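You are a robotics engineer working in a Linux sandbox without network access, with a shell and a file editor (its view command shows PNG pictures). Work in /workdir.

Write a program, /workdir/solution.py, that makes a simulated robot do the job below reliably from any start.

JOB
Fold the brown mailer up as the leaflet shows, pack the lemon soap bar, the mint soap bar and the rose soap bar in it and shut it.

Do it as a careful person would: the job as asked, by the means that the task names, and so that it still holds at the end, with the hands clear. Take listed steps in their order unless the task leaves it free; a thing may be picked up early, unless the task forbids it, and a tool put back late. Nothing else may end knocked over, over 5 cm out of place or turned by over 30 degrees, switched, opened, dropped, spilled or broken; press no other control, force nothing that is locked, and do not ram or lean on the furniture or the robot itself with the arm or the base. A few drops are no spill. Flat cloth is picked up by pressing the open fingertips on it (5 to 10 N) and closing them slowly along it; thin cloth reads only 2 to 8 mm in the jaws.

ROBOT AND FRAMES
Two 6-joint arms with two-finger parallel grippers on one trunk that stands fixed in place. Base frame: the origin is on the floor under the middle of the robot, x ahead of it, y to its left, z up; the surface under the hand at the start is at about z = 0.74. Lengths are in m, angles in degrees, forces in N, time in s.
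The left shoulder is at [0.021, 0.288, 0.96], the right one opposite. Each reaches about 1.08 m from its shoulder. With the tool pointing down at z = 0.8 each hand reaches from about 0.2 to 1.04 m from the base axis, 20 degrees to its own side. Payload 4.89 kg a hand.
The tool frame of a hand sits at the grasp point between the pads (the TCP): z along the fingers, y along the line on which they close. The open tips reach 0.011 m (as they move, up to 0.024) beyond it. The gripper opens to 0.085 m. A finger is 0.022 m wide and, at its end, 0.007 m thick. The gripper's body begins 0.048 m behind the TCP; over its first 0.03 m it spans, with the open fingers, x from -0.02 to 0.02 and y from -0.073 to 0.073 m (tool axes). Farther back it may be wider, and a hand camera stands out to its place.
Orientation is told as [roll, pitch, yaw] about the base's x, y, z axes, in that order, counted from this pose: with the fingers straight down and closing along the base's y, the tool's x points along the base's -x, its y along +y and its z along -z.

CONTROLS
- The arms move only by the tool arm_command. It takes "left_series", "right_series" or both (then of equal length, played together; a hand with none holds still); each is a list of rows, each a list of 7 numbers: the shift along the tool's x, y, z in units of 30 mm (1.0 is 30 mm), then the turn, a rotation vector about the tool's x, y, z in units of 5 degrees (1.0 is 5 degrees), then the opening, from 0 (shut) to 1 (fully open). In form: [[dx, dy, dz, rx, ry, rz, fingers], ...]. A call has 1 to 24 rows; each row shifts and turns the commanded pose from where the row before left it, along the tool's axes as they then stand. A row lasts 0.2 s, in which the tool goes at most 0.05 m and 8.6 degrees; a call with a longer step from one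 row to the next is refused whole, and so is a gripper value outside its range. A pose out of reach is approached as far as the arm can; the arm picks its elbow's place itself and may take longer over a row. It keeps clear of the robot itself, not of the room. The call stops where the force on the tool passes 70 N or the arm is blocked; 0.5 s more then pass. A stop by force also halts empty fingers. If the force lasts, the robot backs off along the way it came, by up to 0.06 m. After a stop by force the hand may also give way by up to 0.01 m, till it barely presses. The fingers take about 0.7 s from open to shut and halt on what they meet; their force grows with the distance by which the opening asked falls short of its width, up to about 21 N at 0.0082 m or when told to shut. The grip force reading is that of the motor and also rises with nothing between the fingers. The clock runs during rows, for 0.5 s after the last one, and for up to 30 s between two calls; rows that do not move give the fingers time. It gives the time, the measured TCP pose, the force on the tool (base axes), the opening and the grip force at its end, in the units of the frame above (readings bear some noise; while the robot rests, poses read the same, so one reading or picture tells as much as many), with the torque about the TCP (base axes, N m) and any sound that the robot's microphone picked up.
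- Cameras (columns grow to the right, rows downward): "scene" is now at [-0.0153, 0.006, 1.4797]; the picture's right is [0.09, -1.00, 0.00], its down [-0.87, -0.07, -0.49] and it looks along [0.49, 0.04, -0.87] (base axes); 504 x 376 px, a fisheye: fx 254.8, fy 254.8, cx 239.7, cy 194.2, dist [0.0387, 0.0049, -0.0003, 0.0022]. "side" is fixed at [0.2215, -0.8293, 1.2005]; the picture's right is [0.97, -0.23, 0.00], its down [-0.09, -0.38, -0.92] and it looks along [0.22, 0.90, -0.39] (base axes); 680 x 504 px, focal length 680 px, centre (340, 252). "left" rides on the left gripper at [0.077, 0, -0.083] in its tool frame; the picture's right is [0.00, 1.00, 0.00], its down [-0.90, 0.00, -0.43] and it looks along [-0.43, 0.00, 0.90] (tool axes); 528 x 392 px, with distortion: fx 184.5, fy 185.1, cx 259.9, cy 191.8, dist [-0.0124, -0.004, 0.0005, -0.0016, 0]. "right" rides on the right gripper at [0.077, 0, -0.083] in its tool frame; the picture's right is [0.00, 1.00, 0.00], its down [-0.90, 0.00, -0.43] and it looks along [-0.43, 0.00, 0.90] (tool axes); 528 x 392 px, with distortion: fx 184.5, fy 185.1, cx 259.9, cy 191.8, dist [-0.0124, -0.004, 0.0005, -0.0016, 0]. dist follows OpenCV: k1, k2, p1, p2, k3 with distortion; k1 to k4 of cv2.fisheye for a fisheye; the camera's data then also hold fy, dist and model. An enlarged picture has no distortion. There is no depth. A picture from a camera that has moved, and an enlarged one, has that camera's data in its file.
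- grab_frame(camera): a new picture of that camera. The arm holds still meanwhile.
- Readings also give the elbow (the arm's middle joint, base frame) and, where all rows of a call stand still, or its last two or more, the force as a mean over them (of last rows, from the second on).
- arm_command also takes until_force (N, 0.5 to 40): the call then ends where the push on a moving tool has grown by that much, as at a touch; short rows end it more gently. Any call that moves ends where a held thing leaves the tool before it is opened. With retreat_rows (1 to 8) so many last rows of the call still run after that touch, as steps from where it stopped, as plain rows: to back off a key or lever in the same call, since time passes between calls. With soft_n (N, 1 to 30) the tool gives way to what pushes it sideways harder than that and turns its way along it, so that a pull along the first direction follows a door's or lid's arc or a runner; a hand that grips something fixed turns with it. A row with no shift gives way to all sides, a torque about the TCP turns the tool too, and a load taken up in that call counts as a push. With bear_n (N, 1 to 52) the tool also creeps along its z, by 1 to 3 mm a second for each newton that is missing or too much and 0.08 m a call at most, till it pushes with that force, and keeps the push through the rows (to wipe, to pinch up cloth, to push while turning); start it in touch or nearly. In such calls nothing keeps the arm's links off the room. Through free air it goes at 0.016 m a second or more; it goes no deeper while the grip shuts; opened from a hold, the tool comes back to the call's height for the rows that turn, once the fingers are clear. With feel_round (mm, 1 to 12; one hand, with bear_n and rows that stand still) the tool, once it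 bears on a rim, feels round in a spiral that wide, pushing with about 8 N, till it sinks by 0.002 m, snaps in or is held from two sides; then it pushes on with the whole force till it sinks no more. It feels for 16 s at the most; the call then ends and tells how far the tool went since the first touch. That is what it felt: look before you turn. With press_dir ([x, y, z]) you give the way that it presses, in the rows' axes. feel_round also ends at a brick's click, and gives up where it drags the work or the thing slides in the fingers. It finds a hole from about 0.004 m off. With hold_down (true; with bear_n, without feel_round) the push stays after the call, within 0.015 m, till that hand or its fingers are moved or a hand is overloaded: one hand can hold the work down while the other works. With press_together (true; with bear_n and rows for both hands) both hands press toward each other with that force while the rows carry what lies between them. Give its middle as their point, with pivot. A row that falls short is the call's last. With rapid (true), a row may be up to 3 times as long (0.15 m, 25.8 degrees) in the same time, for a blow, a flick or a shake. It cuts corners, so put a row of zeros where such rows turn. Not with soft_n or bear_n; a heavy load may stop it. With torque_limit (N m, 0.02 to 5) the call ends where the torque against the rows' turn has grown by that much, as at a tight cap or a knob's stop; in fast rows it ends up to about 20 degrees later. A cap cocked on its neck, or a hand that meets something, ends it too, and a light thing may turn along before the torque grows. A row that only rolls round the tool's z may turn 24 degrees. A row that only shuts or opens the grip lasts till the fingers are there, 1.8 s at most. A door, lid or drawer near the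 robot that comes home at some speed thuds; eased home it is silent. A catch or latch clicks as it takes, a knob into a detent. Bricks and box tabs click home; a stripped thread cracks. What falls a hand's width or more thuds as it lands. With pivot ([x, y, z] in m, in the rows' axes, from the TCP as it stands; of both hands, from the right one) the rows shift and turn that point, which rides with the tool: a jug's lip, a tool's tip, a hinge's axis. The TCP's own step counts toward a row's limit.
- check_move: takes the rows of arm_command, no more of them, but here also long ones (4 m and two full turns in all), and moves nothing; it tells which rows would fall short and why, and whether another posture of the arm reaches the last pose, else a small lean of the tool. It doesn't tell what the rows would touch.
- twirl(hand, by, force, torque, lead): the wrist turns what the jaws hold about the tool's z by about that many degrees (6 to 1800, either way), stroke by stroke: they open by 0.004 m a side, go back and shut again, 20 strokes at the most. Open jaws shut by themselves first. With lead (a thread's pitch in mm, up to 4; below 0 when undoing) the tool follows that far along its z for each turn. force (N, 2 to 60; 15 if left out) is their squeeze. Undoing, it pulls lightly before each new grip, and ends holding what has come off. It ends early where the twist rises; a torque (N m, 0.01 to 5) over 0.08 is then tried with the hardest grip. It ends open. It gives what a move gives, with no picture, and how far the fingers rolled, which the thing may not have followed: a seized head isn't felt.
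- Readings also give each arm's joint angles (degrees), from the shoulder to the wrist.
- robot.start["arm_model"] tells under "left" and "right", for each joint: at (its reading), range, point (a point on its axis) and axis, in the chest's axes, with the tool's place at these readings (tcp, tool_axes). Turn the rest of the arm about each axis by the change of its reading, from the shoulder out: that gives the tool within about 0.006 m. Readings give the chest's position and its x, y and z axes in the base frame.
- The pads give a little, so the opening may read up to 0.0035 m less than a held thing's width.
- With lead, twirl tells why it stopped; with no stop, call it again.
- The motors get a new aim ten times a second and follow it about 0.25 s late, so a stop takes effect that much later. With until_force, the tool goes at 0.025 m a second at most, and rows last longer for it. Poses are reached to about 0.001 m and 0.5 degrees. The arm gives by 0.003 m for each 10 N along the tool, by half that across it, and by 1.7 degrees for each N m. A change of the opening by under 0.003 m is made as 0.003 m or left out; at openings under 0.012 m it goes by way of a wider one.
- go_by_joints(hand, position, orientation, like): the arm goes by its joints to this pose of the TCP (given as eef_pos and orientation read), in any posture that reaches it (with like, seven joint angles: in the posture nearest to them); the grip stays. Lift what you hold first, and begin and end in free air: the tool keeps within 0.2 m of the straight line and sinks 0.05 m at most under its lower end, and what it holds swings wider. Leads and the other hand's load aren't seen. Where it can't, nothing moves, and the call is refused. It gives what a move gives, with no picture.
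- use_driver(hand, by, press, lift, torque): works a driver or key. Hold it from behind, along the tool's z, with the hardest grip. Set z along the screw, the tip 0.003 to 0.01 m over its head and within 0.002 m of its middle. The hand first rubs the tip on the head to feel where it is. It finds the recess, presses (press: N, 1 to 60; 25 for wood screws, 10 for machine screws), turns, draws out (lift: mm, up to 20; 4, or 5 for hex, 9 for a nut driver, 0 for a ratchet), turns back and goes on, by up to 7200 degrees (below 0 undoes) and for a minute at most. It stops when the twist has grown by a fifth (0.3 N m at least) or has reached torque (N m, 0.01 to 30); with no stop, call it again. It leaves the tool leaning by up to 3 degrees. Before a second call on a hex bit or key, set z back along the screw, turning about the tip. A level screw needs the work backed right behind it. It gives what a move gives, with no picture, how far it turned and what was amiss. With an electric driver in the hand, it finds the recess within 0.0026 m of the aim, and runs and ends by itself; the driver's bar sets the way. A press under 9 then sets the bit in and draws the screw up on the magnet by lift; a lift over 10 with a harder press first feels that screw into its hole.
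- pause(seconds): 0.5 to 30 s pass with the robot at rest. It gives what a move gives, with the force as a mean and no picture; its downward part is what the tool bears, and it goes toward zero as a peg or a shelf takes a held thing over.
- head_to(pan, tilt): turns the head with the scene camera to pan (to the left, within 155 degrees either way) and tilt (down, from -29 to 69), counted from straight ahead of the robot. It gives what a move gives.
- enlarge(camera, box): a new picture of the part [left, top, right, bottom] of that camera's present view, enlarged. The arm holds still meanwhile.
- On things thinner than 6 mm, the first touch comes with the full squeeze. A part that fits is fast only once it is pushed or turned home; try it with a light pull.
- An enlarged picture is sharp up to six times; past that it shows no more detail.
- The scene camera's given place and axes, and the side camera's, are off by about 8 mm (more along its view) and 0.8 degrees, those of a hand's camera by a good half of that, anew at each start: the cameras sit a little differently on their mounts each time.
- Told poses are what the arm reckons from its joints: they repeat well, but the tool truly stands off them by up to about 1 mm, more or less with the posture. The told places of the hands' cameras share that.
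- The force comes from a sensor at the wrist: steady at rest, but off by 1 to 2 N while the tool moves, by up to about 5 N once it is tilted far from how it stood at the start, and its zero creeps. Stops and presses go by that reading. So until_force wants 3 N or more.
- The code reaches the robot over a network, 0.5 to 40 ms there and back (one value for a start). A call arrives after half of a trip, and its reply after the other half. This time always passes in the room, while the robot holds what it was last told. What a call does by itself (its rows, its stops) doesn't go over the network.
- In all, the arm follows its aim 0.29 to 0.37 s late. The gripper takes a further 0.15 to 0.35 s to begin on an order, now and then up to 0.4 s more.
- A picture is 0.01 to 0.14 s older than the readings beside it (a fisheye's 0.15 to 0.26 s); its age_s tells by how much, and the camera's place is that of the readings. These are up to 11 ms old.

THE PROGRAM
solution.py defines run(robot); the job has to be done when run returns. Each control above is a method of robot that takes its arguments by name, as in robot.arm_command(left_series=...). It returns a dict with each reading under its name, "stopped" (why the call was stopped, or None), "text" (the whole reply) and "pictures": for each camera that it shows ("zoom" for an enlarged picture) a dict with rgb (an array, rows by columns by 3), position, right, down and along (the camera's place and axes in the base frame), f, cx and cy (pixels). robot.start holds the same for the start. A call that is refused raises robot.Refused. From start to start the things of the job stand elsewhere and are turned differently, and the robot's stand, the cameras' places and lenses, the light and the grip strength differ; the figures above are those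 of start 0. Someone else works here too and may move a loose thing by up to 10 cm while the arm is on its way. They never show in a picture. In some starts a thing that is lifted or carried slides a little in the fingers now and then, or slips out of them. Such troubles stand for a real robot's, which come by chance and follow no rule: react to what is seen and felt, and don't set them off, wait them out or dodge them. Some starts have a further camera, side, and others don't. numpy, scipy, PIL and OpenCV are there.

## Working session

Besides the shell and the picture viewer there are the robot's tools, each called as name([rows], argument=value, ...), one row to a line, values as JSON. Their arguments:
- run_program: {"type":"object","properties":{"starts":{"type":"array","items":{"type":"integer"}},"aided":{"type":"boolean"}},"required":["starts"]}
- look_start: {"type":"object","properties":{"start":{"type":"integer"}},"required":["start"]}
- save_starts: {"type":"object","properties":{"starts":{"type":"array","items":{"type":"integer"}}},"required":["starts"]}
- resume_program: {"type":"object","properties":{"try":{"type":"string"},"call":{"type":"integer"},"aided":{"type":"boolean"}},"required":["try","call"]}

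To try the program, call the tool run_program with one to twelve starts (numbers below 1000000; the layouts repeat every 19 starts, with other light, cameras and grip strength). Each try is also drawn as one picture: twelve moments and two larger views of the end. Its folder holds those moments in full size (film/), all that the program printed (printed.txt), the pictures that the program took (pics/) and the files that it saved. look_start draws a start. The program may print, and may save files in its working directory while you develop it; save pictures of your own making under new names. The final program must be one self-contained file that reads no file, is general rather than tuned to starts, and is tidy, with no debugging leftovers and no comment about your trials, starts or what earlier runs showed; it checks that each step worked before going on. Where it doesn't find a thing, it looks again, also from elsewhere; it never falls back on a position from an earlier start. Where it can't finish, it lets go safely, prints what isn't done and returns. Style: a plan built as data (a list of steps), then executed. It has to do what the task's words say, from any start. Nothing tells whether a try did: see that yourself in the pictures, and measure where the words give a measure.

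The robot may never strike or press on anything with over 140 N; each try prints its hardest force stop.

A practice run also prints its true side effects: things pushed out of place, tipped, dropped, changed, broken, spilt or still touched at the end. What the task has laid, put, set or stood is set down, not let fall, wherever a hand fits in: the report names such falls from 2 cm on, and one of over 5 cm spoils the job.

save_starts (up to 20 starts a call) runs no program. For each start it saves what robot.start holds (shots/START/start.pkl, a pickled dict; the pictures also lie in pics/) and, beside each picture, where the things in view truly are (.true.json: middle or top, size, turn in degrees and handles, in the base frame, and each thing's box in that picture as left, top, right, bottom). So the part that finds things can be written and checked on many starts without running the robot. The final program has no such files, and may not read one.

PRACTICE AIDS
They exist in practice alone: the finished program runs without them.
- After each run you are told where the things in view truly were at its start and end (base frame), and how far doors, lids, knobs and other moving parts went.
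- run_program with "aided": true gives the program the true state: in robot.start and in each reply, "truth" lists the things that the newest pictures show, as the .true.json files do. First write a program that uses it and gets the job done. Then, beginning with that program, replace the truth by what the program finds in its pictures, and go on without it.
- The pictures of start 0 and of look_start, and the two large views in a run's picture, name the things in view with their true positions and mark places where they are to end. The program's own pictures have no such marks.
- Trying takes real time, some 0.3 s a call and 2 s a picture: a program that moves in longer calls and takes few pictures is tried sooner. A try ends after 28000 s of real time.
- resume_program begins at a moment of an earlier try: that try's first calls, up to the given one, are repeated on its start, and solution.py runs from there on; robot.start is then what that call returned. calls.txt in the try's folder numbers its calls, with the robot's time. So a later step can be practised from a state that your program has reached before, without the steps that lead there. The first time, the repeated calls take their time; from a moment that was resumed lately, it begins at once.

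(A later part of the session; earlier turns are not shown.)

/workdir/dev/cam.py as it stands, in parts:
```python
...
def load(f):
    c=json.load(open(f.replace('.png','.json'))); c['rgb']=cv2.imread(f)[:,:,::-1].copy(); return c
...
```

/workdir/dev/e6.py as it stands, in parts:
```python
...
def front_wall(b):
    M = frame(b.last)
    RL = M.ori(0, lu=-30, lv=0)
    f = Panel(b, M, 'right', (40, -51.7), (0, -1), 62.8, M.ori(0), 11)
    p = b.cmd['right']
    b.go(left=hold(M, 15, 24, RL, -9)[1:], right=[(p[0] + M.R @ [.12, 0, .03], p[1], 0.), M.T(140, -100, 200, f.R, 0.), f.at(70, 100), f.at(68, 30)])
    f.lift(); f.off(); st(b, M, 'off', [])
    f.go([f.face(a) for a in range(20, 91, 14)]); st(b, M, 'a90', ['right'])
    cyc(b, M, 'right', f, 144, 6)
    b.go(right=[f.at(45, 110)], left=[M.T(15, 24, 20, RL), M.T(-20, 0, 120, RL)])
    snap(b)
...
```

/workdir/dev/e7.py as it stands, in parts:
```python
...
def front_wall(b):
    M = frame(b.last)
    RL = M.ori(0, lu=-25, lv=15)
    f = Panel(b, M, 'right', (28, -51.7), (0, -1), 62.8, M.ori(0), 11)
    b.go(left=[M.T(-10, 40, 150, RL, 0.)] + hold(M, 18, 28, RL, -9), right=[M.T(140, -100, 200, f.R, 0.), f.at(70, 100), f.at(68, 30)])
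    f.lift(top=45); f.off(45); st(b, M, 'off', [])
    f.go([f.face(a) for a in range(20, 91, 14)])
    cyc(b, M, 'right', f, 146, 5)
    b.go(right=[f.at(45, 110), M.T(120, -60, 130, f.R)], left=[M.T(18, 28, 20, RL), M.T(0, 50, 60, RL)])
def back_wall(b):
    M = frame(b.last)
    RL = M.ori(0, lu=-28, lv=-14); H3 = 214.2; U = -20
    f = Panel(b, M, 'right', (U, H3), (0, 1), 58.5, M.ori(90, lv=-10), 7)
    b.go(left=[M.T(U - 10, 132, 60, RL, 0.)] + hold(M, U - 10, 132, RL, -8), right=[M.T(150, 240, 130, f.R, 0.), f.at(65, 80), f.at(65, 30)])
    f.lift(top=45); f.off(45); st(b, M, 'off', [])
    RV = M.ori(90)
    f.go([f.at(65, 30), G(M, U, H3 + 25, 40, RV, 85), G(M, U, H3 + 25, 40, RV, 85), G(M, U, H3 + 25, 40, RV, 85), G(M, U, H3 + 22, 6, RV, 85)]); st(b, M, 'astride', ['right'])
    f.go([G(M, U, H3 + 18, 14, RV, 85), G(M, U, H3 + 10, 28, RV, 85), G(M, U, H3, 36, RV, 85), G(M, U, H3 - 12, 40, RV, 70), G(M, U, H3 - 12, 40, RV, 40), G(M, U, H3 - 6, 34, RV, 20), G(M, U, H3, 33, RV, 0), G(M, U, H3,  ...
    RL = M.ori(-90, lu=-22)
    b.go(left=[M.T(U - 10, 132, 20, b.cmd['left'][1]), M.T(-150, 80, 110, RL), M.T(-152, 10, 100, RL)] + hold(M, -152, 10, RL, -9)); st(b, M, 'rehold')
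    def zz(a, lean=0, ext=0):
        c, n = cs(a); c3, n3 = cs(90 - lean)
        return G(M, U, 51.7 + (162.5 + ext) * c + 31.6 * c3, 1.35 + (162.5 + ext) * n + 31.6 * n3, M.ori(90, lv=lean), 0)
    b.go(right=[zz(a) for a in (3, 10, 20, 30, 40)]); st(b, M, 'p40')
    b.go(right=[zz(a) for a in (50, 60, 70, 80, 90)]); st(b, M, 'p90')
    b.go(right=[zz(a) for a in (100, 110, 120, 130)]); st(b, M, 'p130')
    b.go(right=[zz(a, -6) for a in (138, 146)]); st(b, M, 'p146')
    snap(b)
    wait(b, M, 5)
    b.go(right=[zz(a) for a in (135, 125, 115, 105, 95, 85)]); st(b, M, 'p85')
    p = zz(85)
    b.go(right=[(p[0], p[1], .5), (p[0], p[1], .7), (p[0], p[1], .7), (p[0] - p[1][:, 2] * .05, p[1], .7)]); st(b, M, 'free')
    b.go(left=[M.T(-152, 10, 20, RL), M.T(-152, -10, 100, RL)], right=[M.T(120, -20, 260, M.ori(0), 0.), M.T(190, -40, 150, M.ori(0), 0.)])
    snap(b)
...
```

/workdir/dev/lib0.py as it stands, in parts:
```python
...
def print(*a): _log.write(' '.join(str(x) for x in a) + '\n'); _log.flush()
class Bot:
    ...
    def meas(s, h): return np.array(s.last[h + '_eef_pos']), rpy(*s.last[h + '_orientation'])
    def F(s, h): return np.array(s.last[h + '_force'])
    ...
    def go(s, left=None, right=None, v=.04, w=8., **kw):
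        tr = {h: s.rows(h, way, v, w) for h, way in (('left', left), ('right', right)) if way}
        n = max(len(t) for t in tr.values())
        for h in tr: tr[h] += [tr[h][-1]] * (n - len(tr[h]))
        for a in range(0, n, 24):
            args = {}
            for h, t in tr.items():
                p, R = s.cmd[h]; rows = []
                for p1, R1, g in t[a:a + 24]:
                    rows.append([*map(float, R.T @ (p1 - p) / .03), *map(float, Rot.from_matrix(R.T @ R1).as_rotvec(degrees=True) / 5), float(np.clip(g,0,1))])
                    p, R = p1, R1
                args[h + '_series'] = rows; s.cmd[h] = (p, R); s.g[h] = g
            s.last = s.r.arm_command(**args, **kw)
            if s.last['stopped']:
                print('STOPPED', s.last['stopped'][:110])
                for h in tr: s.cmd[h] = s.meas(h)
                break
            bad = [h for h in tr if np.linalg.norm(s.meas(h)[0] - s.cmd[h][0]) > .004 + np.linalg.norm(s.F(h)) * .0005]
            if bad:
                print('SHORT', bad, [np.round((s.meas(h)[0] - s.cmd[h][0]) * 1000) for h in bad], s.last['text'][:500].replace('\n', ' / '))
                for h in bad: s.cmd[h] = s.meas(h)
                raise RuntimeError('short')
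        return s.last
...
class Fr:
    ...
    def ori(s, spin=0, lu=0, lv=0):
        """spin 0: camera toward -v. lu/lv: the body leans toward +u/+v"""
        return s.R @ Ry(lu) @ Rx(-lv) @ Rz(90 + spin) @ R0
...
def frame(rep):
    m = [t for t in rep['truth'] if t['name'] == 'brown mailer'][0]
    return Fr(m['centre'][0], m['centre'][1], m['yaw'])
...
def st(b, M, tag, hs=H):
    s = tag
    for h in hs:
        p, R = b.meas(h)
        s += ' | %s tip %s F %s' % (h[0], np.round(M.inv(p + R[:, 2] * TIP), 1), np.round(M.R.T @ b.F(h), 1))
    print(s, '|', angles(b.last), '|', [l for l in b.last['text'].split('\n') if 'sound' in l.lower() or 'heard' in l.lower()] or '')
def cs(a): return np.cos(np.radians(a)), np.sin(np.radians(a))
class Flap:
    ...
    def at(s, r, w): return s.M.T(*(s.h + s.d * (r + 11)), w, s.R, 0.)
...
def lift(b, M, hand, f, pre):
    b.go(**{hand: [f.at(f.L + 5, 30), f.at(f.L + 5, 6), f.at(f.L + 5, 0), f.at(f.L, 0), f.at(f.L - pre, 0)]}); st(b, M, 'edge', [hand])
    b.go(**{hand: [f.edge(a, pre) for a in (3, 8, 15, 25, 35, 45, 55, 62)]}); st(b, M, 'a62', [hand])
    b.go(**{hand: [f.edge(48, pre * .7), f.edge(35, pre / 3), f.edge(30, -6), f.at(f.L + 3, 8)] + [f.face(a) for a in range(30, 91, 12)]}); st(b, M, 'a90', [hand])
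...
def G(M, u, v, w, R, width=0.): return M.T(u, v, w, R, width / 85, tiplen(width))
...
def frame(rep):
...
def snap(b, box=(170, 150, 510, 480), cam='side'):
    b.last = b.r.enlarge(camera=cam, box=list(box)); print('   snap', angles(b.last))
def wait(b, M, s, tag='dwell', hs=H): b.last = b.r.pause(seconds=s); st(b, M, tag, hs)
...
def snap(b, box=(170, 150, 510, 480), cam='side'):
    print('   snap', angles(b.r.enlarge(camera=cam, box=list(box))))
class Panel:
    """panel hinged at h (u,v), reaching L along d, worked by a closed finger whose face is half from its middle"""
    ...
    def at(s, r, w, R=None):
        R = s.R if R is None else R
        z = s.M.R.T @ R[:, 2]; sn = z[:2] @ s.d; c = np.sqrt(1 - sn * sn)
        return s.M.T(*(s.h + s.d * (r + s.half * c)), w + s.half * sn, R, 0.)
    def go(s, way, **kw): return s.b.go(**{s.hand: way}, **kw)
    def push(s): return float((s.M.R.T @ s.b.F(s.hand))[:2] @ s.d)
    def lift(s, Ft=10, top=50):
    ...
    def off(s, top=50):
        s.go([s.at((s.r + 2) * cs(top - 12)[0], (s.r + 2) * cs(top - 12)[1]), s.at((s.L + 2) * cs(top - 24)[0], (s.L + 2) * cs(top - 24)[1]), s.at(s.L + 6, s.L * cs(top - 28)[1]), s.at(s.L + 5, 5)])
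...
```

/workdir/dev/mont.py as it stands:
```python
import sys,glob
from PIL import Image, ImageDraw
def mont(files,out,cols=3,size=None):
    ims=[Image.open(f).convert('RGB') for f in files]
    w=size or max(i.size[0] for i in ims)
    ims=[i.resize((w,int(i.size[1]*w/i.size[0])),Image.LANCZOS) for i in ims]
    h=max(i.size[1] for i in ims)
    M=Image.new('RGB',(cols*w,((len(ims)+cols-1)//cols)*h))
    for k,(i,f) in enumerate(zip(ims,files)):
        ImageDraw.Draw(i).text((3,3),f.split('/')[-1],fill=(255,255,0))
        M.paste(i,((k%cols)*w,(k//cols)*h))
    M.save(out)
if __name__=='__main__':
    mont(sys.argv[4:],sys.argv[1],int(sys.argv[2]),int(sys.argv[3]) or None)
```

```bash
cd /workdir; dev/l; dev/m
```

```text
runs/017_start0
edge pre 4.1 | r tip [  27.7 -123.9    0.4] F [ 0.3 -9.8  5. ] | M[0.354, -0.044, 0.741]/-96.0/t0 | 
lifted | r tip [  27.5 -104.5   42.4] F [ 0.1 -1.   0.3] | M[0.355, -0.045, 0.741]/-96.0/t0 FW=10.2 | 
off | M[0.355, -0.045, 0.741]/-96.0/t0 FW=10.2 | 
STOPPED stopped in row 5 (left hand): the force on the tool passed its limit at 70 N (the readings are from after the 
push 146 | r tip [ 28.9 -23.7  29.1] F [ 0.   0.  -0.6] | M[0.361, -0.047, 0.741]/-95.0/t0 FW=18.1 RBE=0.5 LBE=0.5 | 
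dwell | r tip [ 28.9 -24.5  29. ] F [ 0.4 -0.1  0.3] | M[0.361, -0.047, 0.741]/-95.0/t0 FW=18.1 RBE=0.5 LBE=0.5 | 
   back | M[0.361, -0.048, 0.741]/-95.0/t0 FW=18.1 RBE=0.5 LBE=0.5 | 
SHORT ['left'] [array([ 2.,  1., 14.])] clock: 23.9 / left_eef_pos: [0.4123, -0.0388, 0.8352] / left_orientation: [-26.8, 12.7, -12.5] / left_force: [-0.2, 0.8, -2.0] / left_torque: [-0.21, 0.04, 0.05] / left_grip_width: 0.0 / left_grasp_force: 0.2 / left_join
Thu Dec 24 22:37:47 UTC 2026ls: cannot access 'runs/017_start0/pics/*zoom.png': No such file or directory
Traceback (most recent call last):
  File "/workdir/dev/mont.py", line 14, in <module>
    mont(sys.argv[4:],sys.argv[1],int(sys.argv[2]),int(sys.argv[3]) or None)
    ~~~~^^^^^^^^^^^^^^^^^^^^^^^^^^^^^^^^^^^^^^^^^^^^^^^^^^^^^^^^^^^^^^^^^^^^
  File "/workdir/dev/mont.py", line 7, in mont
    h=max(i.size[1] for i in ims)
ValueError: max() iterable argument is empty
```

View /workdir/pics/m.png

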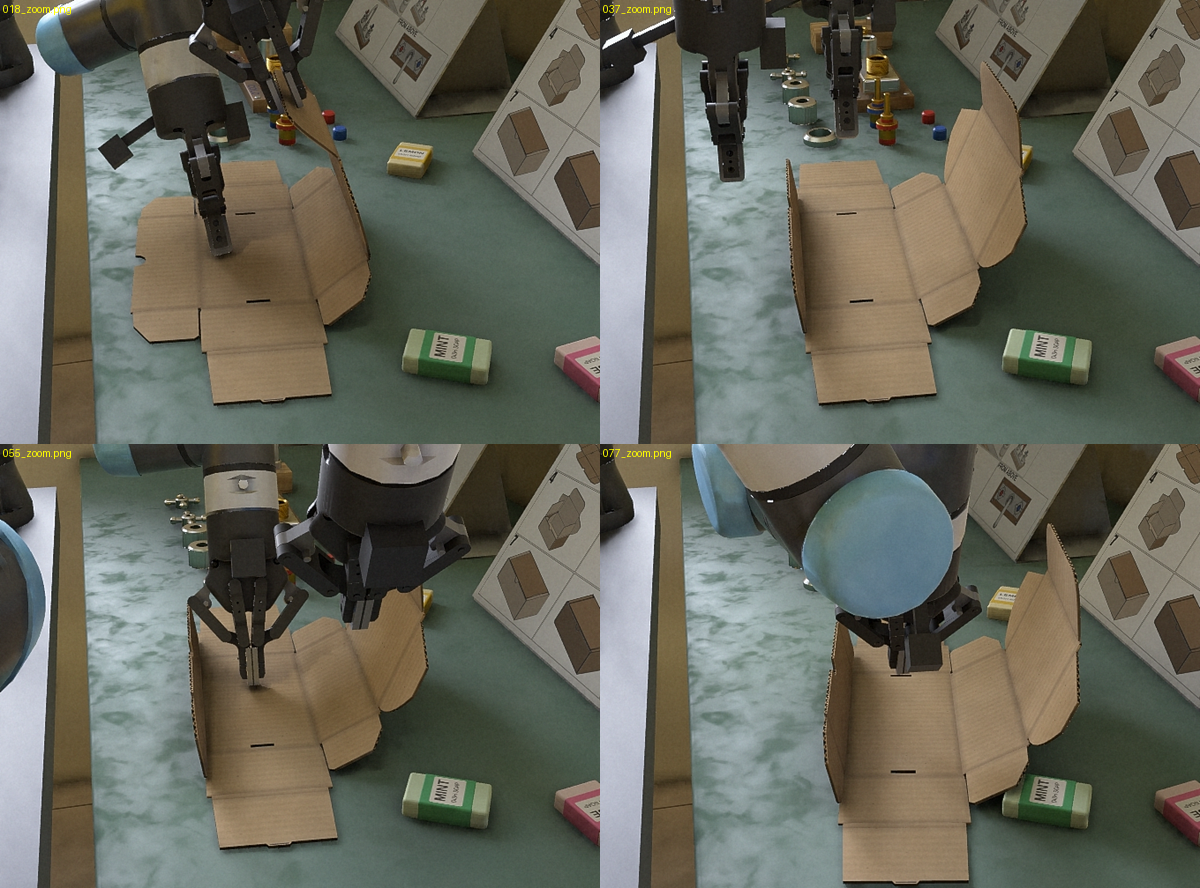

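```bash
cd /workdir; python3 - <<'EOF'
s=open('dev/lib0.py').read()
s=s.replace("""                for h in tr: s.cmd[h] = s.meas(h)
                break
            bad""","""                raise RuntimeError('stop')
            bad""")
s=s.replace("s.last['text'][:500].replace('\\n', ' / ')","[l for l in s.last['text'].split('\\n') if not l.startswith(('left_', 'right_', 'clock', 'chest', 'head', 'truth')) and len(l) < 600][:3]")
s+='''
def _lift(s, Ft=13, top=36):
    L = s.L; at = s.at; r = L - 4
    s.go([at(L + 5, 25), at(L + 5, 7), at(L + 4, 3), at(L + 2, 1.5), at(L + 1, .8), at(L, .3), at(L - 1, 0), at(L - 2.5, 0), at(r, 0)])
    def edge(): return s.push() - .7 * max(0, s.b.F(s.hand)[2] - 1)
    for i in range(4):
        if Ft * .6 < edge() < Ft * 1.2: break
        r -= np.clip((Ft * .85 - edge()) / 2.2, -3, 3.5); s.go([at(r, 0)])
    st(s.b, s.M, 'edge pre %.1f' % (L - r), [s.hand])
    s.go([at(r * cs(a)[0], r * cs(a)[1]) for a in (2, 5)]); f5 = s.push()
    r -= np.clip((Ft - f5) / 2.5, -2, 3)
    s.go([at(r * cs(a)[0], r * cs(a)[1]) for a in [6] + list(np.linspace(13, top, 4))])
    st(s.b, s.M, 'f5 %.1f pre %.1f lifted' % (f5, L - r), [s.hand]); s.r = r
    s.L = r + Ft / 2.6; print('   L now %.1f' % s.L)
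def _off(s, top=36):
    s.go([s.at((s.r + 1) * cs(top - 10)[0], (s.r + 1) * cs(top - 10)[1]), s.at((s.r + 3) * cs(top - 20)[0], (s.r + 3) * cs(top - 20)[1]), s.at(s.L + 4, s.L * cs(top - 24)[1]), s.at(s.L + 4, 3.5)])
def _face(s, a, h=14):
    c, n = cs(a)
    if a <= 90: return s.at(s.L * c + 1.35 * n - np.interp(a, [45, 70], [2, 0]), max(3, s.L * n - np.interp(a, [55, 90], [7, h])))
    return s.at((s.L - h) * c + 1.35 * n, 1.35 + (s.L - h) * n - 1.35 * c)
Panel.lift, Panel.off, Panel.face = _lift, _off, _face
'''
open('dev/lib0.py','w').write(s)
s=open('dev/e7.py').read()
s=s.replace("f.lift(top=45); f.off(45)","f.lift(); f.off()").replace("range(20, 91, 14)","(9, 18, 28, 40, 52, 64, 77, 90)")
a=s.index("    f.go([f.at(65, 30)"); e=s.index("    RL = M.ori(-90")
s=s[:a]+'''    def pad(r, w, width): return G(M, U, H3 + r - width / 2, w, RV, width)
    L = f.L
    f.go([f.at(L + 4, 30)] + [pad(L + 5, 36, 70)] * 3 + [pad(L + 5, 12, 70), pad(L + 4, 4.5, 70)]); st(b, M, 'astride', ['right'])
    f.go([pad(L * cs(a)[0] - 1, max(4.5, L * cs(a)[1] - 7), 70) for a in (10, 20, 32, 45, 58)] + [pad(L * cs(70)[0], 42, 50), pad(L * cs(78)[0], 36, 25)] + [pad(0, 33, 0)] * 3); st(b, M, 'pinch'); print(b.last['right_grip_width'], b.last['right_grasp_force'])
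'''+s[e:]
open('dev/e7.py','w').write(s)
EOF
cat dev/lib0.py dev/e7.py > solution.py
cat > dev/m <<'EOF'
#!/bin/bash
cd /workdir; rm -f pics/m.png; d=$(ls -d runs/* | tail -1); f=$(ls $d/pics/*zoom.png 2>/dev/null); [ -z "$f" ] && f=$(ls $d/film/*.png | tail -2); python3 dev/mont.py pics/m.png ${1:-2} ${2:-600} $f
EOF
```

```text
(no output)
```

run_program(starts=[0], aided=true)

```text
start 0: the program ran to its end; ended at 66 s after 30 calls; force stops 0; side effects: none; picture: runs/018_start0/film.png
truly, at the start (base frame, m): brown mailer middle [0.353, -0.044, 0.741], turned -96.0 degrees; lemon soap bar middle [0.58, 0.125, 0.748], turned -33.0 degrees; brown mailer inside top [0.357, -0.044, 0.743], turned -96.0 degrees; mint soap bar middle [0.478, -0.254, 0.748], turned 62.0 degrees; rose soap bar middle [0.59, -0.301, 0.748], turned -170.0 degrees; filter housing middle [0.565, -0.503, 0.789], turned -90.0 degrees; blue button middle [0.52, 0.23, 0.747], turned -90.0 degrees; red ringed valve middle [0.45, 0.23, 0.774], turned -90.0 degrees; brown mailer left lid wing middle [0.528, 0.044, 0.741], turned to 0.0 degrees (shut 90.0, open 0.0); filter housing middle [0.475, -0.503, 0.789], turned -90.0 degrees; brown mailer left back ear middle [0.446, 0.06, 0.741], turned to 0.0 degrees (shut 90.0, open 0.0); red button middle [0.52, 0.288, 0.747], turned -90.0 degrees; blue ringed valve middle [0.45, 0.288, 0.774], turned -90.0 degrees; brown mailer left inner wall middle [0.373, 0.149, 0.741], turned to -0.0 degrees (shut 90.0, open 0.0); brown mailer left wall top middle [0.37, 0.115, 0.741], turned to -0.0 degrees (shut 90.0, open 0.0); brown mailer left outer wall middle [0.366, 0.081, 0.741], turned to -0.0 degrees (shut 90.0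, open 0.0)
truly, at the end (base frame, m): brown mailer middle [0.356, -0.044, 0.742], turned -95.0 degrees; lemon soap bar middle [0.58, 0.125, 0.748], turned -33.0 degrees; brown mailer inside top [0.36, -0.045, 0.743], turned -95.0 degrees; mint soap bar middle [0.478, -0.254, 0.748], turned 62.0 degrees; rose soap bar middle [0.59, -0.301, 0.748], turned -170.0 degrees; brown mailer left lid wing middle [0.439, 0.053, 0.852], turned to 0.7 degrees (shut 90.0, open 0.0); brown mailer left front ear middle [0.311, 0.073, 0.771], turned to -0.9 degrees (shut 90.0, open 0.0); brown mailer left wall top middle [0.371, 0.115, 0.742], turned to -1.3 degrees (shut 90.0, open 0.0); brown mailer left back ear middle [0.425, 0.062, 0.771], turned to -0.9 degrees (shut 90.0, open 0.0); brown mailer left inner wall middle [0.375, 0.148, 0.742], turned to 1.4 degrees (shut 90.0, open 0.0); brown mailer left outer wall middle [0.368, 0.08, 0.742], turned to 0.1 degrees (shut 90.0, open 0.0); brown mailer right lid wing middle [0.419, -0.156, 0.852], turned to 0.2 degrees (shut 90.0, open 0.0); brown mailer right front ear middle [0.289, -0.151, 0.771], turned to -0.9 degrees (shut 90.0, open 0.0); red ringed valve middle [0.45, 0.23, 0.774], turned -90.0 degrees; brown mailer right inner wall middle [0.338, -0.237, 0.742], turned to -0.0 degrees (shut 90.0, open 0.0); brown mailer right wall top middle [0.341, -0.204, 0.742], turned to -0.0 degrees (shut 90.0, open 0.0)
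truly, parts that move: brown mailer left lid wing turns from 90 (shut) to 0 (open) degrees: 0 at the start, 0 to 0.7 on the way, 0.7 at the end; brown mailer left back ear turns from 90 (shut) to 0 (open) degrees: 0 at the start, -6.4 to 0.6 on the way, -0.9 at the end; brown mailer left inner wall turns from 90 (shut) to 0 (open) degrees: -0 at the start, -0 to 2.3 on the way, 1.4 at the end; brown mailer left wall top turns from 90 (shut) to 0 (open) degrees: -0 at the start, -1.7 to -0 on the way, -1.3 at the end; brown mailer left outer wall turns from 90 (shut) to 0 (open) degrees: -0 at the start, -1.4 to 0.2 on the way, 0.1 at the end; brown mailer back wall turns from 90 (shut) to 0 (open) degrees: 0.1 at the start, 0 to 78.3 on the way, 78.3 at the end; brown mailer front wall turns from 90 (shut) to 0 (open) degrees: -0 at the start, -0 to 140 on the way, 80.9 at the end; brown mailer right front ear turns from 90 (shut) to 0 (open) degrees: 0 at the start, -10.4 to 0 on the way, -0.9 at the end
```

```bash
cd /workdir; dev/l; dev/m
```

```text
runs/018_start0
edge pre 5.9 | r tip [  27.9 -123.3    0.5] F [  2.1 -12.1   5.1] | M[0.355, -0.044, 0.741]/-96.0/t0 | 
f5 8.7 pre 7.6 lifted | r tip [  28.9 -112.1   32.4] F [  2.8 -14.6   3.6] | M[0.358, -0.045, 0.741]/-96.0/t0 FW=30.6 | 
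   L now 60.2
off | M[0.358, -0.045, 0.741]/-96.0/t0 FW=11 | 
push 146 | r tip [ 27.4 -27.5  30.1] F [ -0.8 -10.5   5.6] | M[0.358, -0.045, 0.741]/-96.0/t0 FW=138.1 RFE=-4.7 LFE=-4.7 | 
dwell | r tip [ 27.5 -26.6  29.2] F [-1.7 -8.2  3.5] | M[0.358, -0.045, 0.741]/-96.0/t0 FW=140 RFE=-10.4 LFE=-10.4 | 
   back | M[0.357, -0.045, 0.741]/-95.0/t0 FW=81 RFE=-0.9 LFE=-0.9 | 
END front 24.4
edge pre 7.0 | r tip [-19.9 277.1   2.3] F [-1.   8.5 -0.4] | M[0.357, -0.045, 0.742]/-95.0/t0 TF=1 LLW=0.6 LBE=0.3 FW=80.9 | 
f5 8.6 pre 8.7 lifted | r tip [-19.8 266.5  32.9] F [-0.3  9.5  2. ] | M[0.356, -0.045, 0.742]/-95.0/t0 TF=34.2 LLW=0.6 LBE=0.6 FW=80.9 | 
   L now 54.8
off | M[0.356, -0.045, 0.742]/-95.0/t0 TF=6.5 LLW=0.6 LBE=0.6 FW=80.9 | 
astride | r tip [-19.7 238.6  -3.2] F [-0.2  0.1  0.2] | M[0.356, -0.045, 0.742]/-95.0/t0 TF=9.2 LLW=0.6 LBE=0.6 FW=80.9 | 
pinch | l tip [-30.1 132.3   5.4] F [-2.7 -3.9 29.1] | r tip [-20.3 215.   35.8] F [1.6 0.9 5.6] | M[0.356, -0.045, 0.742]/-95.0/t0 TF=89.2 LLW=0.7 LBE=0.6 FW=80.9 | 
0.0032 16.0
rehold | l tip [-152.2    9.8    6. ] F [-0.9 -8.  42.8] | r tip [-20.1 214.9  35.8] F [-1.   0.8  3.4] | M[0.356, -0.045, 0.742]/-95.0/t0 LWT=-1.5 TF=89.2 LIW=1.8 LFE=-0.9 LBE=0.6 LLW=0.7 | 
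p40 | l tip [-152.2    9.9    6. ] F [-0.9 -7.4 42.3] | r tip [-19.5 177.  138.7] F [-1.6  2.6 -0.2] | M[0.356, -0.045, 0.742]/-95.0/t0 LWT=-0.6 TF=46.5 LIW=2.3 LOW=-1.4 LFE=-0.9 LBE=0.6 L=12.1 LLW=0.7 | 
p90 | l tip [-152.2    9.9    6. ] F [-0.9 -7.  41.8] | r tip [-20.1  52.3 198.2] F [-2.1  2.1  3.1] | M[0.356, -0.045, 0.742]/-96.0/t0 LWT=-1.7 TF=-1.9 LIW=2.3 LBE=0.6 LFE=-0.9 L=9.1 LLW=0.7 | 
p130 | l tip [-152.3   10.     6. ] F [-0.8 -7.  42. ] | r tip [-20.5 -53.5 159.7] F [-1.8 -0.6  3.5] | M[0.356, -0.045, 0.742]/-96.0/t0 LWT=-1.7 TF=-42.6 LIW=2.3 LBE=0.6 LFE=-0.9 LLW=0.7 L=6 FW=80.9 | 
p146 | l tip [-152.3   10.     6. ] F [-0.4 -7.3 42.5] | r tip [-20.7 -86.4 126.2] F [-4.1 -0.3  3.3] | M[0.356, -0.045, 0.742]/-96.0/t0 LWT=-1.7 TF=-54.5 LIW=2.3 LBE=-2.3 LFE=-0.9 LLW=0.7 L=14.1 FW=80.9 | 
   snap M[0.356, -0.045, 0.742]/-96.0/t0 LWT=-1.7 TF=-54.5 LIW=2.3 LBE=-2.3 LFE=-0.9 LLW=0.7 L=14.1 FW=80.9
dwell | l tip [-152.3   10.1    6. ] F [-0.6 -6.8 42.4] | r tip [-20.5 -86.5 126. ] F [-4.2 -0.4  2.8] | M[0.356, -0.045, 0.742]/-95.0/t0 LWT=-1.7 TF=-54.1 LIW=2.3 LBE=-6.4 LFE=-0.9 LLW=0.7 L=11.6 FW=80.9 | 
p85 | l tip [-152.3   10.1    6. ] F [-0.4 -7.5 42.9] | r tip [-19.9  65.9 198.2] F [-1.2 -0.7  6.8] | M[0.356, -0.045, 0.742]/-95.0/t0 LWT=-1.7 TF=3.1 LIW=2.3 LBE=-0.9 LFE=-0.9 L=3.3 LLW=0.7 | 
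free | l tip [-152.3   10.2    6. ] F [-0.8 -7.2 42.4] | r tip [-19.8  66.5 245.9] F [ 0.3 -0.4 -0.4] | M[0.356, -0.045, 0.742]/-95.0/t0 LWT=-1.7 LIW=2.3 LBE=-0.9 LFE=-0.9 TF=-5.1 LLW=0.7 L=1.4 BW=78.3 | 
   snap M[0.356, -0.044, 0.742]/-95.0/t0 LLW=0.7 LFE=-0.9 LWT=-1.3 LBE=-0.9 LIW=1.4 RFE=-0.9
END back 65.8
032_zoom.png 039_zoom.png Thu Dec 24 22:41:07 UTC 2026
```

View /workdir/pics/m.png

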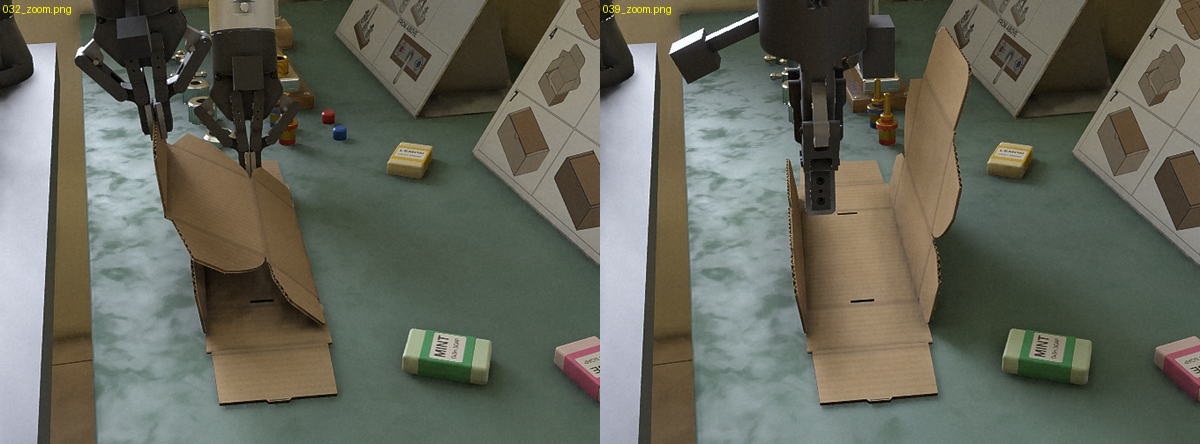

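```bash
cd /workdir; python3 - <<'EOF'
import pickle,glob,json,numpy as np
for i in range(19):
    T={}
    for f in glob.glob(f'shots/{i}/pics/*.true.json'):
        for x in json.load(open(f))['things']:
            if 'centre' in x: T[(x['name'],tuple(x['centre']))]=x
    m=[x for x in T.values() if x['name']=='brown mailer'][0]
    a=np.radians(m['yaw']); R=np.array([[np.cos(a),np.sin(a)],[-np.sin(a),np.cos(a)]])
    out=[]
    for x in T.values():
        if 'mailer' in x['name'] or 'foot_top_z' not in x: continue
        p=R@(np.array(x['centre'][:2])-m['centre'][:2])*1000; h=(x['foot_top_z'][1]-.74)*1000
        if 'leaflet' in x['name'] and 'soap' in x['name']: out.append('LEAF(%d,%d,y%d,%s)'%(*p,x['yaw']-m['yaw'],x['size']))
        elif 'soap' in x['name']: out.append('%s(%d,%d)'%(x['name'][0].upper(),*p))
        elif h>25 and abs(p[0])<420: out.append('%s(%d,%d,h%d)'%(x['name'].split()[-1],*p,h))
    print(i,m['centre'][:2],int(m['yaw']),' '.join(sorted(out)))
EOF
```

```text
0 [0.353, -0.044] -96 L(-191,208) M(195,146) R(230,262) valve(-282,67,h68) valve(-340,61,h68)
1 [0.311, -0.013] -103 L(-320,213) LEAF(-116,447,y15,[0.42, 0.193, 0.265]) M(201,96) R(181,428) housing(371,346,h97) housing(391,258,h97) valve(-316,69,h68) valve(-373,56,h68)
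2 [0.354, -0.003] -71 L(-154,243) LEAF(79,394,y-17,[0.42, 0.193, 0.265]) M(335,234) R(250,118) valve(-236,182,h68) valve(-291,201,h68)
3 [0.451, -0.13] -90 L(-221,219) M(230,115) R(141,284) cartridge(405,128,h85) cartridge(405,209,h85) cartridge(405,48,h85) housing(323,123,h97) housing(323,214,h97) housing(323,33,h97)
4 [0.363, 0.05] -74 L(-91,314) M(203,99) R(148,246) housing(407,-41,h97) valve(-279,222,h68) valve(-335,238,h68)
5 [0.362, 0.02] -64 L(-138,276) LEAF(79,399,y-31,[0.42, 0.193, 0.265]) M(319,-60) R(293,184) valve(-240,214,h68)
6 [0.309, -0.052] -78 L(-191,245) M(341,188) R(185,169) housing(408,-9,h97) valve(-295,206,h68) valve(-352,219,h68)
7 [0.367, -0.056] -85 L(-262,308) LEAF(11,453,y-2,[0.42, 0.193, 0.265]) M(214,221) R(120,282) housing(351,37,h97) housing(359,127,h97) housing(367,216,h97)
8 [0.479, 0.046] -100 L(-198,113) M(186,173) R(139,264) cartridge(384,302,h85) cartridge(398,223,h85) cartridge(412,144,h85) housing(302,293,h97) housing(318,204,h97) valve(-399,52,h68)
9 [0.486, 0.008] -114 L(-288,119) M(169,125) R(127,277) cartridge(333,339,h85) cartridge(366,266,h85) cartridge(399,192,h85) housing(256,310,h97) housing(293,228,h97) housing(330,145,h97)
10 [0.423, 0.16] -79 L(-151,278) M(354,150) R(171,212) collar(-362,102,h28) valve(-240,176,h68) valve(-297,187,h68)
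11 [0.441, -0.025] -116 L(-289,68) M(215,150) R(134,272) cartridge(384,375,h85) housing(308,344,h97) housing(347,263,h97) valve(-299,-80,h68)
12 [0.383, -0.044] -76 L(-288,85) LEAF(-8,457,y-12,[0.42, 0.193, 0.265]) M(221,108) R(212,219) housing(360,-36,h97) housing(382,50,h97) housing(404,138,h97) valve(-334,204,h68)
13 [0.41, 0.016] 26 L(249,176) LEAF(334,-62,y-111,[0.42, 0.193, 0.265]) M(68,-237) R(-134,-201) cartridge(-134,-436,h85) cartridge(-206,-400,h85) cartridge(-62,-471,h85) housing(-103,-360,h97) housing(-184,-320,h97) housing(-22,-399,h97) valve(195,309,h68)
14 [0.379, 0.02] -67 L(-187,323) LEAF(127,409,y-22,[0.42, 0.193, 0.265]) M(196,163) R(320,192) housing(365,-94,h97) housing(400,-11,h97) valve(-284,252,h68) valve(-337,274,h68)
15 [0.302, 0.054] -85 L(-211,231) LEAF(27,434,y-7,[0.42, 0.193, 0.265]) M(224,157) R(157,259) valve(-311,175,h68) valve(-369,180,h68)
16 [0.382, 0.053] -71 L(-196,195) LEAF(106,431,y-20,[0.42, 0.193, 0.265]) M(372,150) R(266,191) valve(-270,218,h68)
17 [0.537, 0.042] -97 L(-214,171) M(214,153) R(142,244) housing(419,230,h97) valve(-293,27,h68) valve(-351,20,h68)
18 [0.337, 0.144] -112 L(-237,140) M(140,259) R(254,104) collar(-322,-111,h28) collar(-392,-139,h28) valve(-261,16,h68) valve(-314,-5,h68)
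```

View /workdir/pics/all0.png

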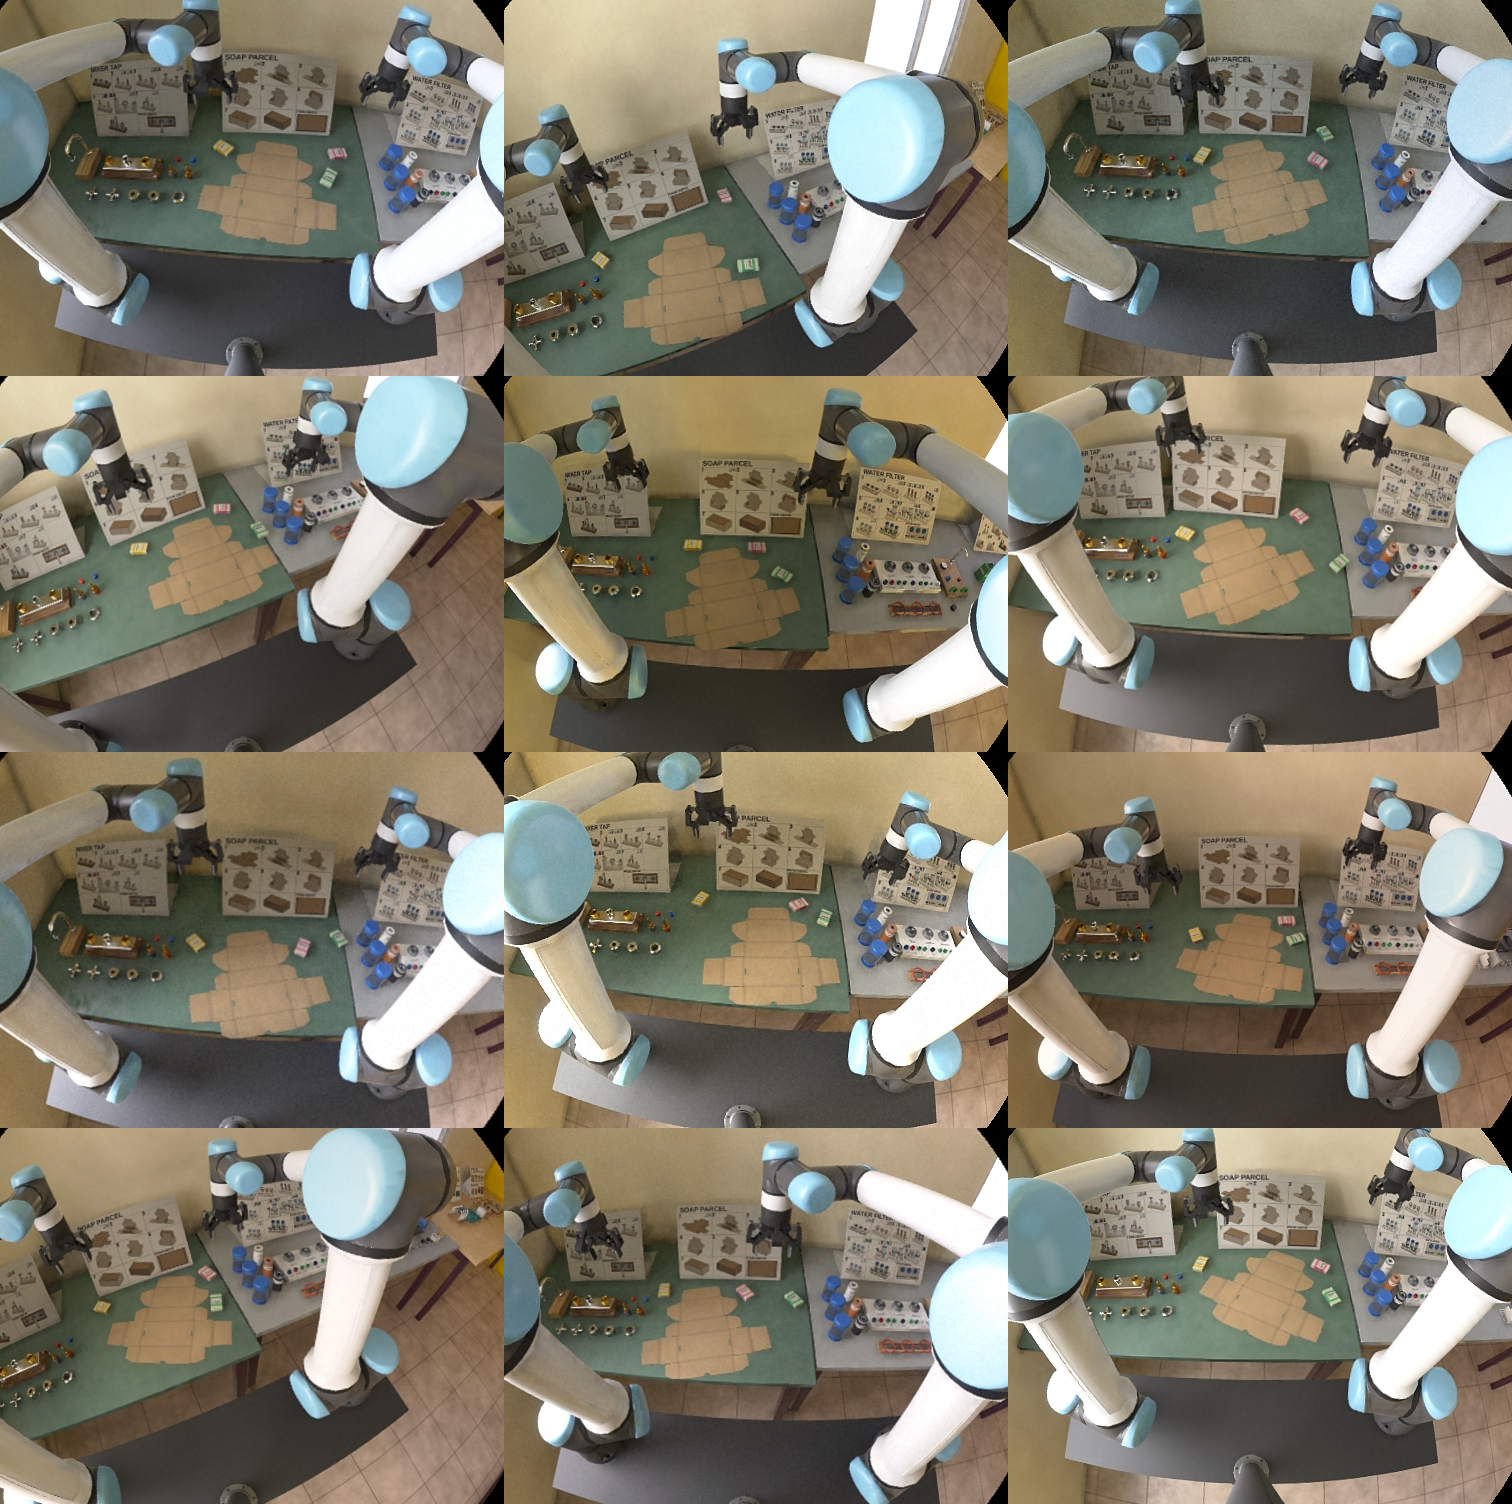

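```bash
cd /workdir; cat > dev/e8.py <<'EOF'
def HW(s): return ('right', 'left') if s > 0 else ('left', 'right')
def press(M, u, v, R, deep): return [M.T(u, v, 30, R, 0.), M.T(u, v, 12, R), M.T(u, v, 8, R), M.T(u, v, 5.5, R), M.T(u, v, 3, R), M.T(u, v, 0, R), M.T(u, v, deep, R)]
def ear(b, M, s, t, emax=165):
    W, Hh = HW(s); R = M.ori(0, lu=25 * s, lv=-22 if t > 0 else 0)
    def at(e, r=33, gap=0, w=18):
        c, n = cs(e); off = 1.35 + gap + 9.5 * abs(n) + 10 * abs(c)
        return M.T(s * (90 + r * c + n * off), t * (53 - r * n + c * off), w, R, 0.)
    b.go(**{W: [M.T(s * 172, t * 20, 80, R, 0.), M.T(s * 172, t * 80, 40, R, 0.), at(0, 75, 22, 22), at(0, 38, 22)]}); st(b, M, 'behind', [W])
    b.go(**{W: [at(0, 38), at(20, 37), at(40, 35)]}); st(b, M, 'e40', [W])
    b.go(**{W: [at(e) for e in (60, 80, 100)]}); st(b, M, 'e100', [W])
    b.go(**{W: [at(e) for e in (120, 140, emax)]}); st(b, M, 'emax', [W])
    if s < 0: snap(b)
    wait(b, M, 2, hs=[W])
    b.go(**{W: [at(e) for e in (140, 120, 100, 80, 60)] + [at(50, 33, 15, 30), M.T(s * 172, t * 20, 80, R, 0.)]}); st(b, M, 'done', [])
def ears(b, s):
    M = frame(b.last); W, Hh = HW(s)
    R = M.ori(0, lu=-25 * s if s < 0 else -15 * s); u0 = 55 if s < 0 else -35
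    b.go(**{Hh: [M.T(-s * 150, -20, 110, R, 0.), M.T(u0, -8, 90, R, 0.)] + press(M, u0, -8, R, -5), W: [M.T(s * 172, -20, 100, M.ori(0, lu=25 * s), 0.)]}); st(b, M, 'hold', [Hh])
    ear(b, M, s, 1); ear(b, M, s, -1); snap(b)
    if s < 0: b.go(**{Hh: [M.T(u0, -8, 20, R), M.T(u0 + 20, -8, 90, R), M.T(-150 * s, -20, 110, R)]})
def run(robot):
    b = Bot(robot)
    ears(b, -1); print('END ears', b.last['clock'])
    ears(b, 1); print('END ears', b.last['clock'])
EOF
cat dev/lib0.py dev/e8.py > solution.py; tail -3 runs/018_start0/calls.txt
```

```text
28 62.0 s arm_command
29 65.8 s arm_command
30 65.8 s enlarge
```

resume_program(try="018_start0", call=29, aided=true)

```text
start 0: the program crashed; ended at 97 s after 19 calls; force stops 0; side effects: parcel is still touched; parcel left front ear is still touched; picture: runs/019_start0/film.png
truly, at the start (base frame, m): brown mailer middle [0.353, -0.044, 0.741], turned -96.0 degrees; lemon soap bar middle [0.58, 0.125, 0.748], turned -33.0 degrees; brown mailer inside top [0.357, -0.044, 0.743], turned -96.0 degrees; mint soap bar middle [0.478, -0.254, 0.748], turned 62.0 degrees; rose soap bar middle [0.59, -0.301, 0.748], turned -170.0 degrees; filter housing middle [0.565, -0.503, 0.789], turned -90.0 degrees; blue button middle [0.52, 0.23, 0.747], turned -90.0 degrees; red ringed valve middle [0.45, 0.23, 0.774], turned -90.0 degrees; brown mailer left lid wing middle [0.528, 0.044, 0.741], turned to 0.0 degrees (shut 90.0, open 0.0); filter housing middle [0.475, -0.503, 0.789], turned -90.0 degrees; brown mailer left back ear middle [0.446, 0.06, 0.741], turned to 0.0 degrees (shut 90.0, open 0.0); red button middle [0.52, 0.288, 0.747], turned -90.0 degrees; blue ringed valve middle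 [0.45, 0.288, 0.774], turned -90.0 degrees; brown mailer left inner wall middle [0.373, 0.149, 0.741], turned to -0.0 degrees (shut 90.0, open 0.0); brown mailer left wall top middle [0.37, 0.115, 0.741], turned to -0.0 degrees (shut 90.0, open 0.0); brown mailer left outer wall middle [0.366, 0.081, 0.741], turned to -0.0 degrees (shut 90.0, open 0.0)
truly, at the end (base frame, m): brown mailer middle [0.357, -0.045, 0.741], turned -96.0 degrees; lemon soap bar middle [0.58, 0.125, 0.748], turned -33.0 degrees; brown mailer inside top [0.361, -0.045, 0.743], turned -96.0 degrees; mint soap bar middle [0.478, -0.254, 0.748], turned 62.0 degrees; rose soap bar middle [0.59, -0.301, 0.748], turned -170.0 degrees; brown mailer left front ear middle [0.329, 0.054, 0.776], turned to 76.0 degrees (shut 90.0, open 0.0); brown mailer front wall middle [0.298, -0.039, 0.772], turned to 75.5 degrees (shut 90.0, open 0.0); brown mailer left back ear middle [0.405, 0.043, 0.777], turned to 84.6 degrees (shut 90.0, open 0.0); brown mailer back wall middle [0.418, -0.051, 0.772], turned to 72.3 degrees (shut 90.0, open 0.0); brown mailer left outer wall middle [0.369, 0.08, 0.742], turned to 0.2 degrees (shut 90.0, open 0.0); brown mailer right inner wall middle [0.338, -0.237, 0.742], turned to -0.0 degrees (shut 90.0, open 0.0); brown mailer right wall top middle [0.341, -0.204, 0.742], turned to -0.0 degrees (shut 90.0, open 0.0); brown mailer right front ear middle [0.287, -0.151, 0.77], turned to -0.9 degrees (shut 90.0, open 0.0); brown mailer left wall top middle [0.373, 0.114, 0.742], turned to -1.3 degrees (shut 90.0, open 0.0); brown mailer right lid wing middle [0.432, -0.158, 0.849], turned to 0.2 degrees (shut 90.0, open 0.0); brown mailer right outer wall middle [0.345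, -0.169, 0.742], turned to 0.1 degrees (shut 90.0, open 0.0)
truly, parts that move: brown mailer left lid wing turns from 90 (shut) to 0 (open) degrees: 0 at the start, -1.6 to 0.7 on the way, -1.4 at the end; brown mailer left back ear turns from 90 (shut) to 0 (open) degrees: 0 at the start, -6.4 to 151.8 on the way, 84.6 at the end; brown mailer left inner wall turns from 90 (shut) to 0 (open) degrees: -0 at the start, -0 to 2.3 on the way, 1.3 at the end; brown mailer left wall top turns from 90 (shut) to 0 (open) degrees: -0 at the start, -1.7 to -0 on the way, -1.3 at the end; brown mailer left outer wall turns from 90 (shut) to 0 (open) degrees: -0 at the start, -1.4 to 0.2 on the way, 0.2 at the end; brown mailer back wall turns from 90 (shut) to 0 (open) degrees: 0.1 at the start, 0 to 92.4 on the way, 72.3 at the end; brown mailer front wall turns from 90 (shut) to 0 (open) degrees: -0 at the start, -0 to 140 on the way, 75.5 at the end; brown mailer right front ear turns from 90 (shut) to 0 (open) degrees: 0 at the start, -10.4 to 0 on the way, -0.9 at the end
Traceback (most recent call last):
  File "solution.py", line 198, in run
    ears(b, 1); print('END ears', b.last['clock'])
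    ~~~~^^^^^^
  File "solution.py", line 193, in ears
    ear(b, M, s, 1); ear(b, M, s, -1); snap(b)
    ~~~^^^^^^^^^^^^
  File "solution.py", line 182, in ear
    b.go(**{W: [M.T(s * 172, t * 20, 80, R, 0.), M.T(s * 172, t * 80, 40, R, 0.), at(0, 75, 22, 22), at(0, 38, 22)]}); st(b, M, 'behind', [W])
    ~~~~^^^^^^^^^^^^^^^^^^^^^^^^^^^^^^^^^^^^^^^^^^^^^^^^^^^^^^^^^^^^^^^^^^^^^^^^^^^^^^^^^^^^^^^^^^^^^^^^^^^^^^^^^^^^^
  File "solution.py", line 54, in go
    raise RuntimeError('short')
RuntimeError: short
```

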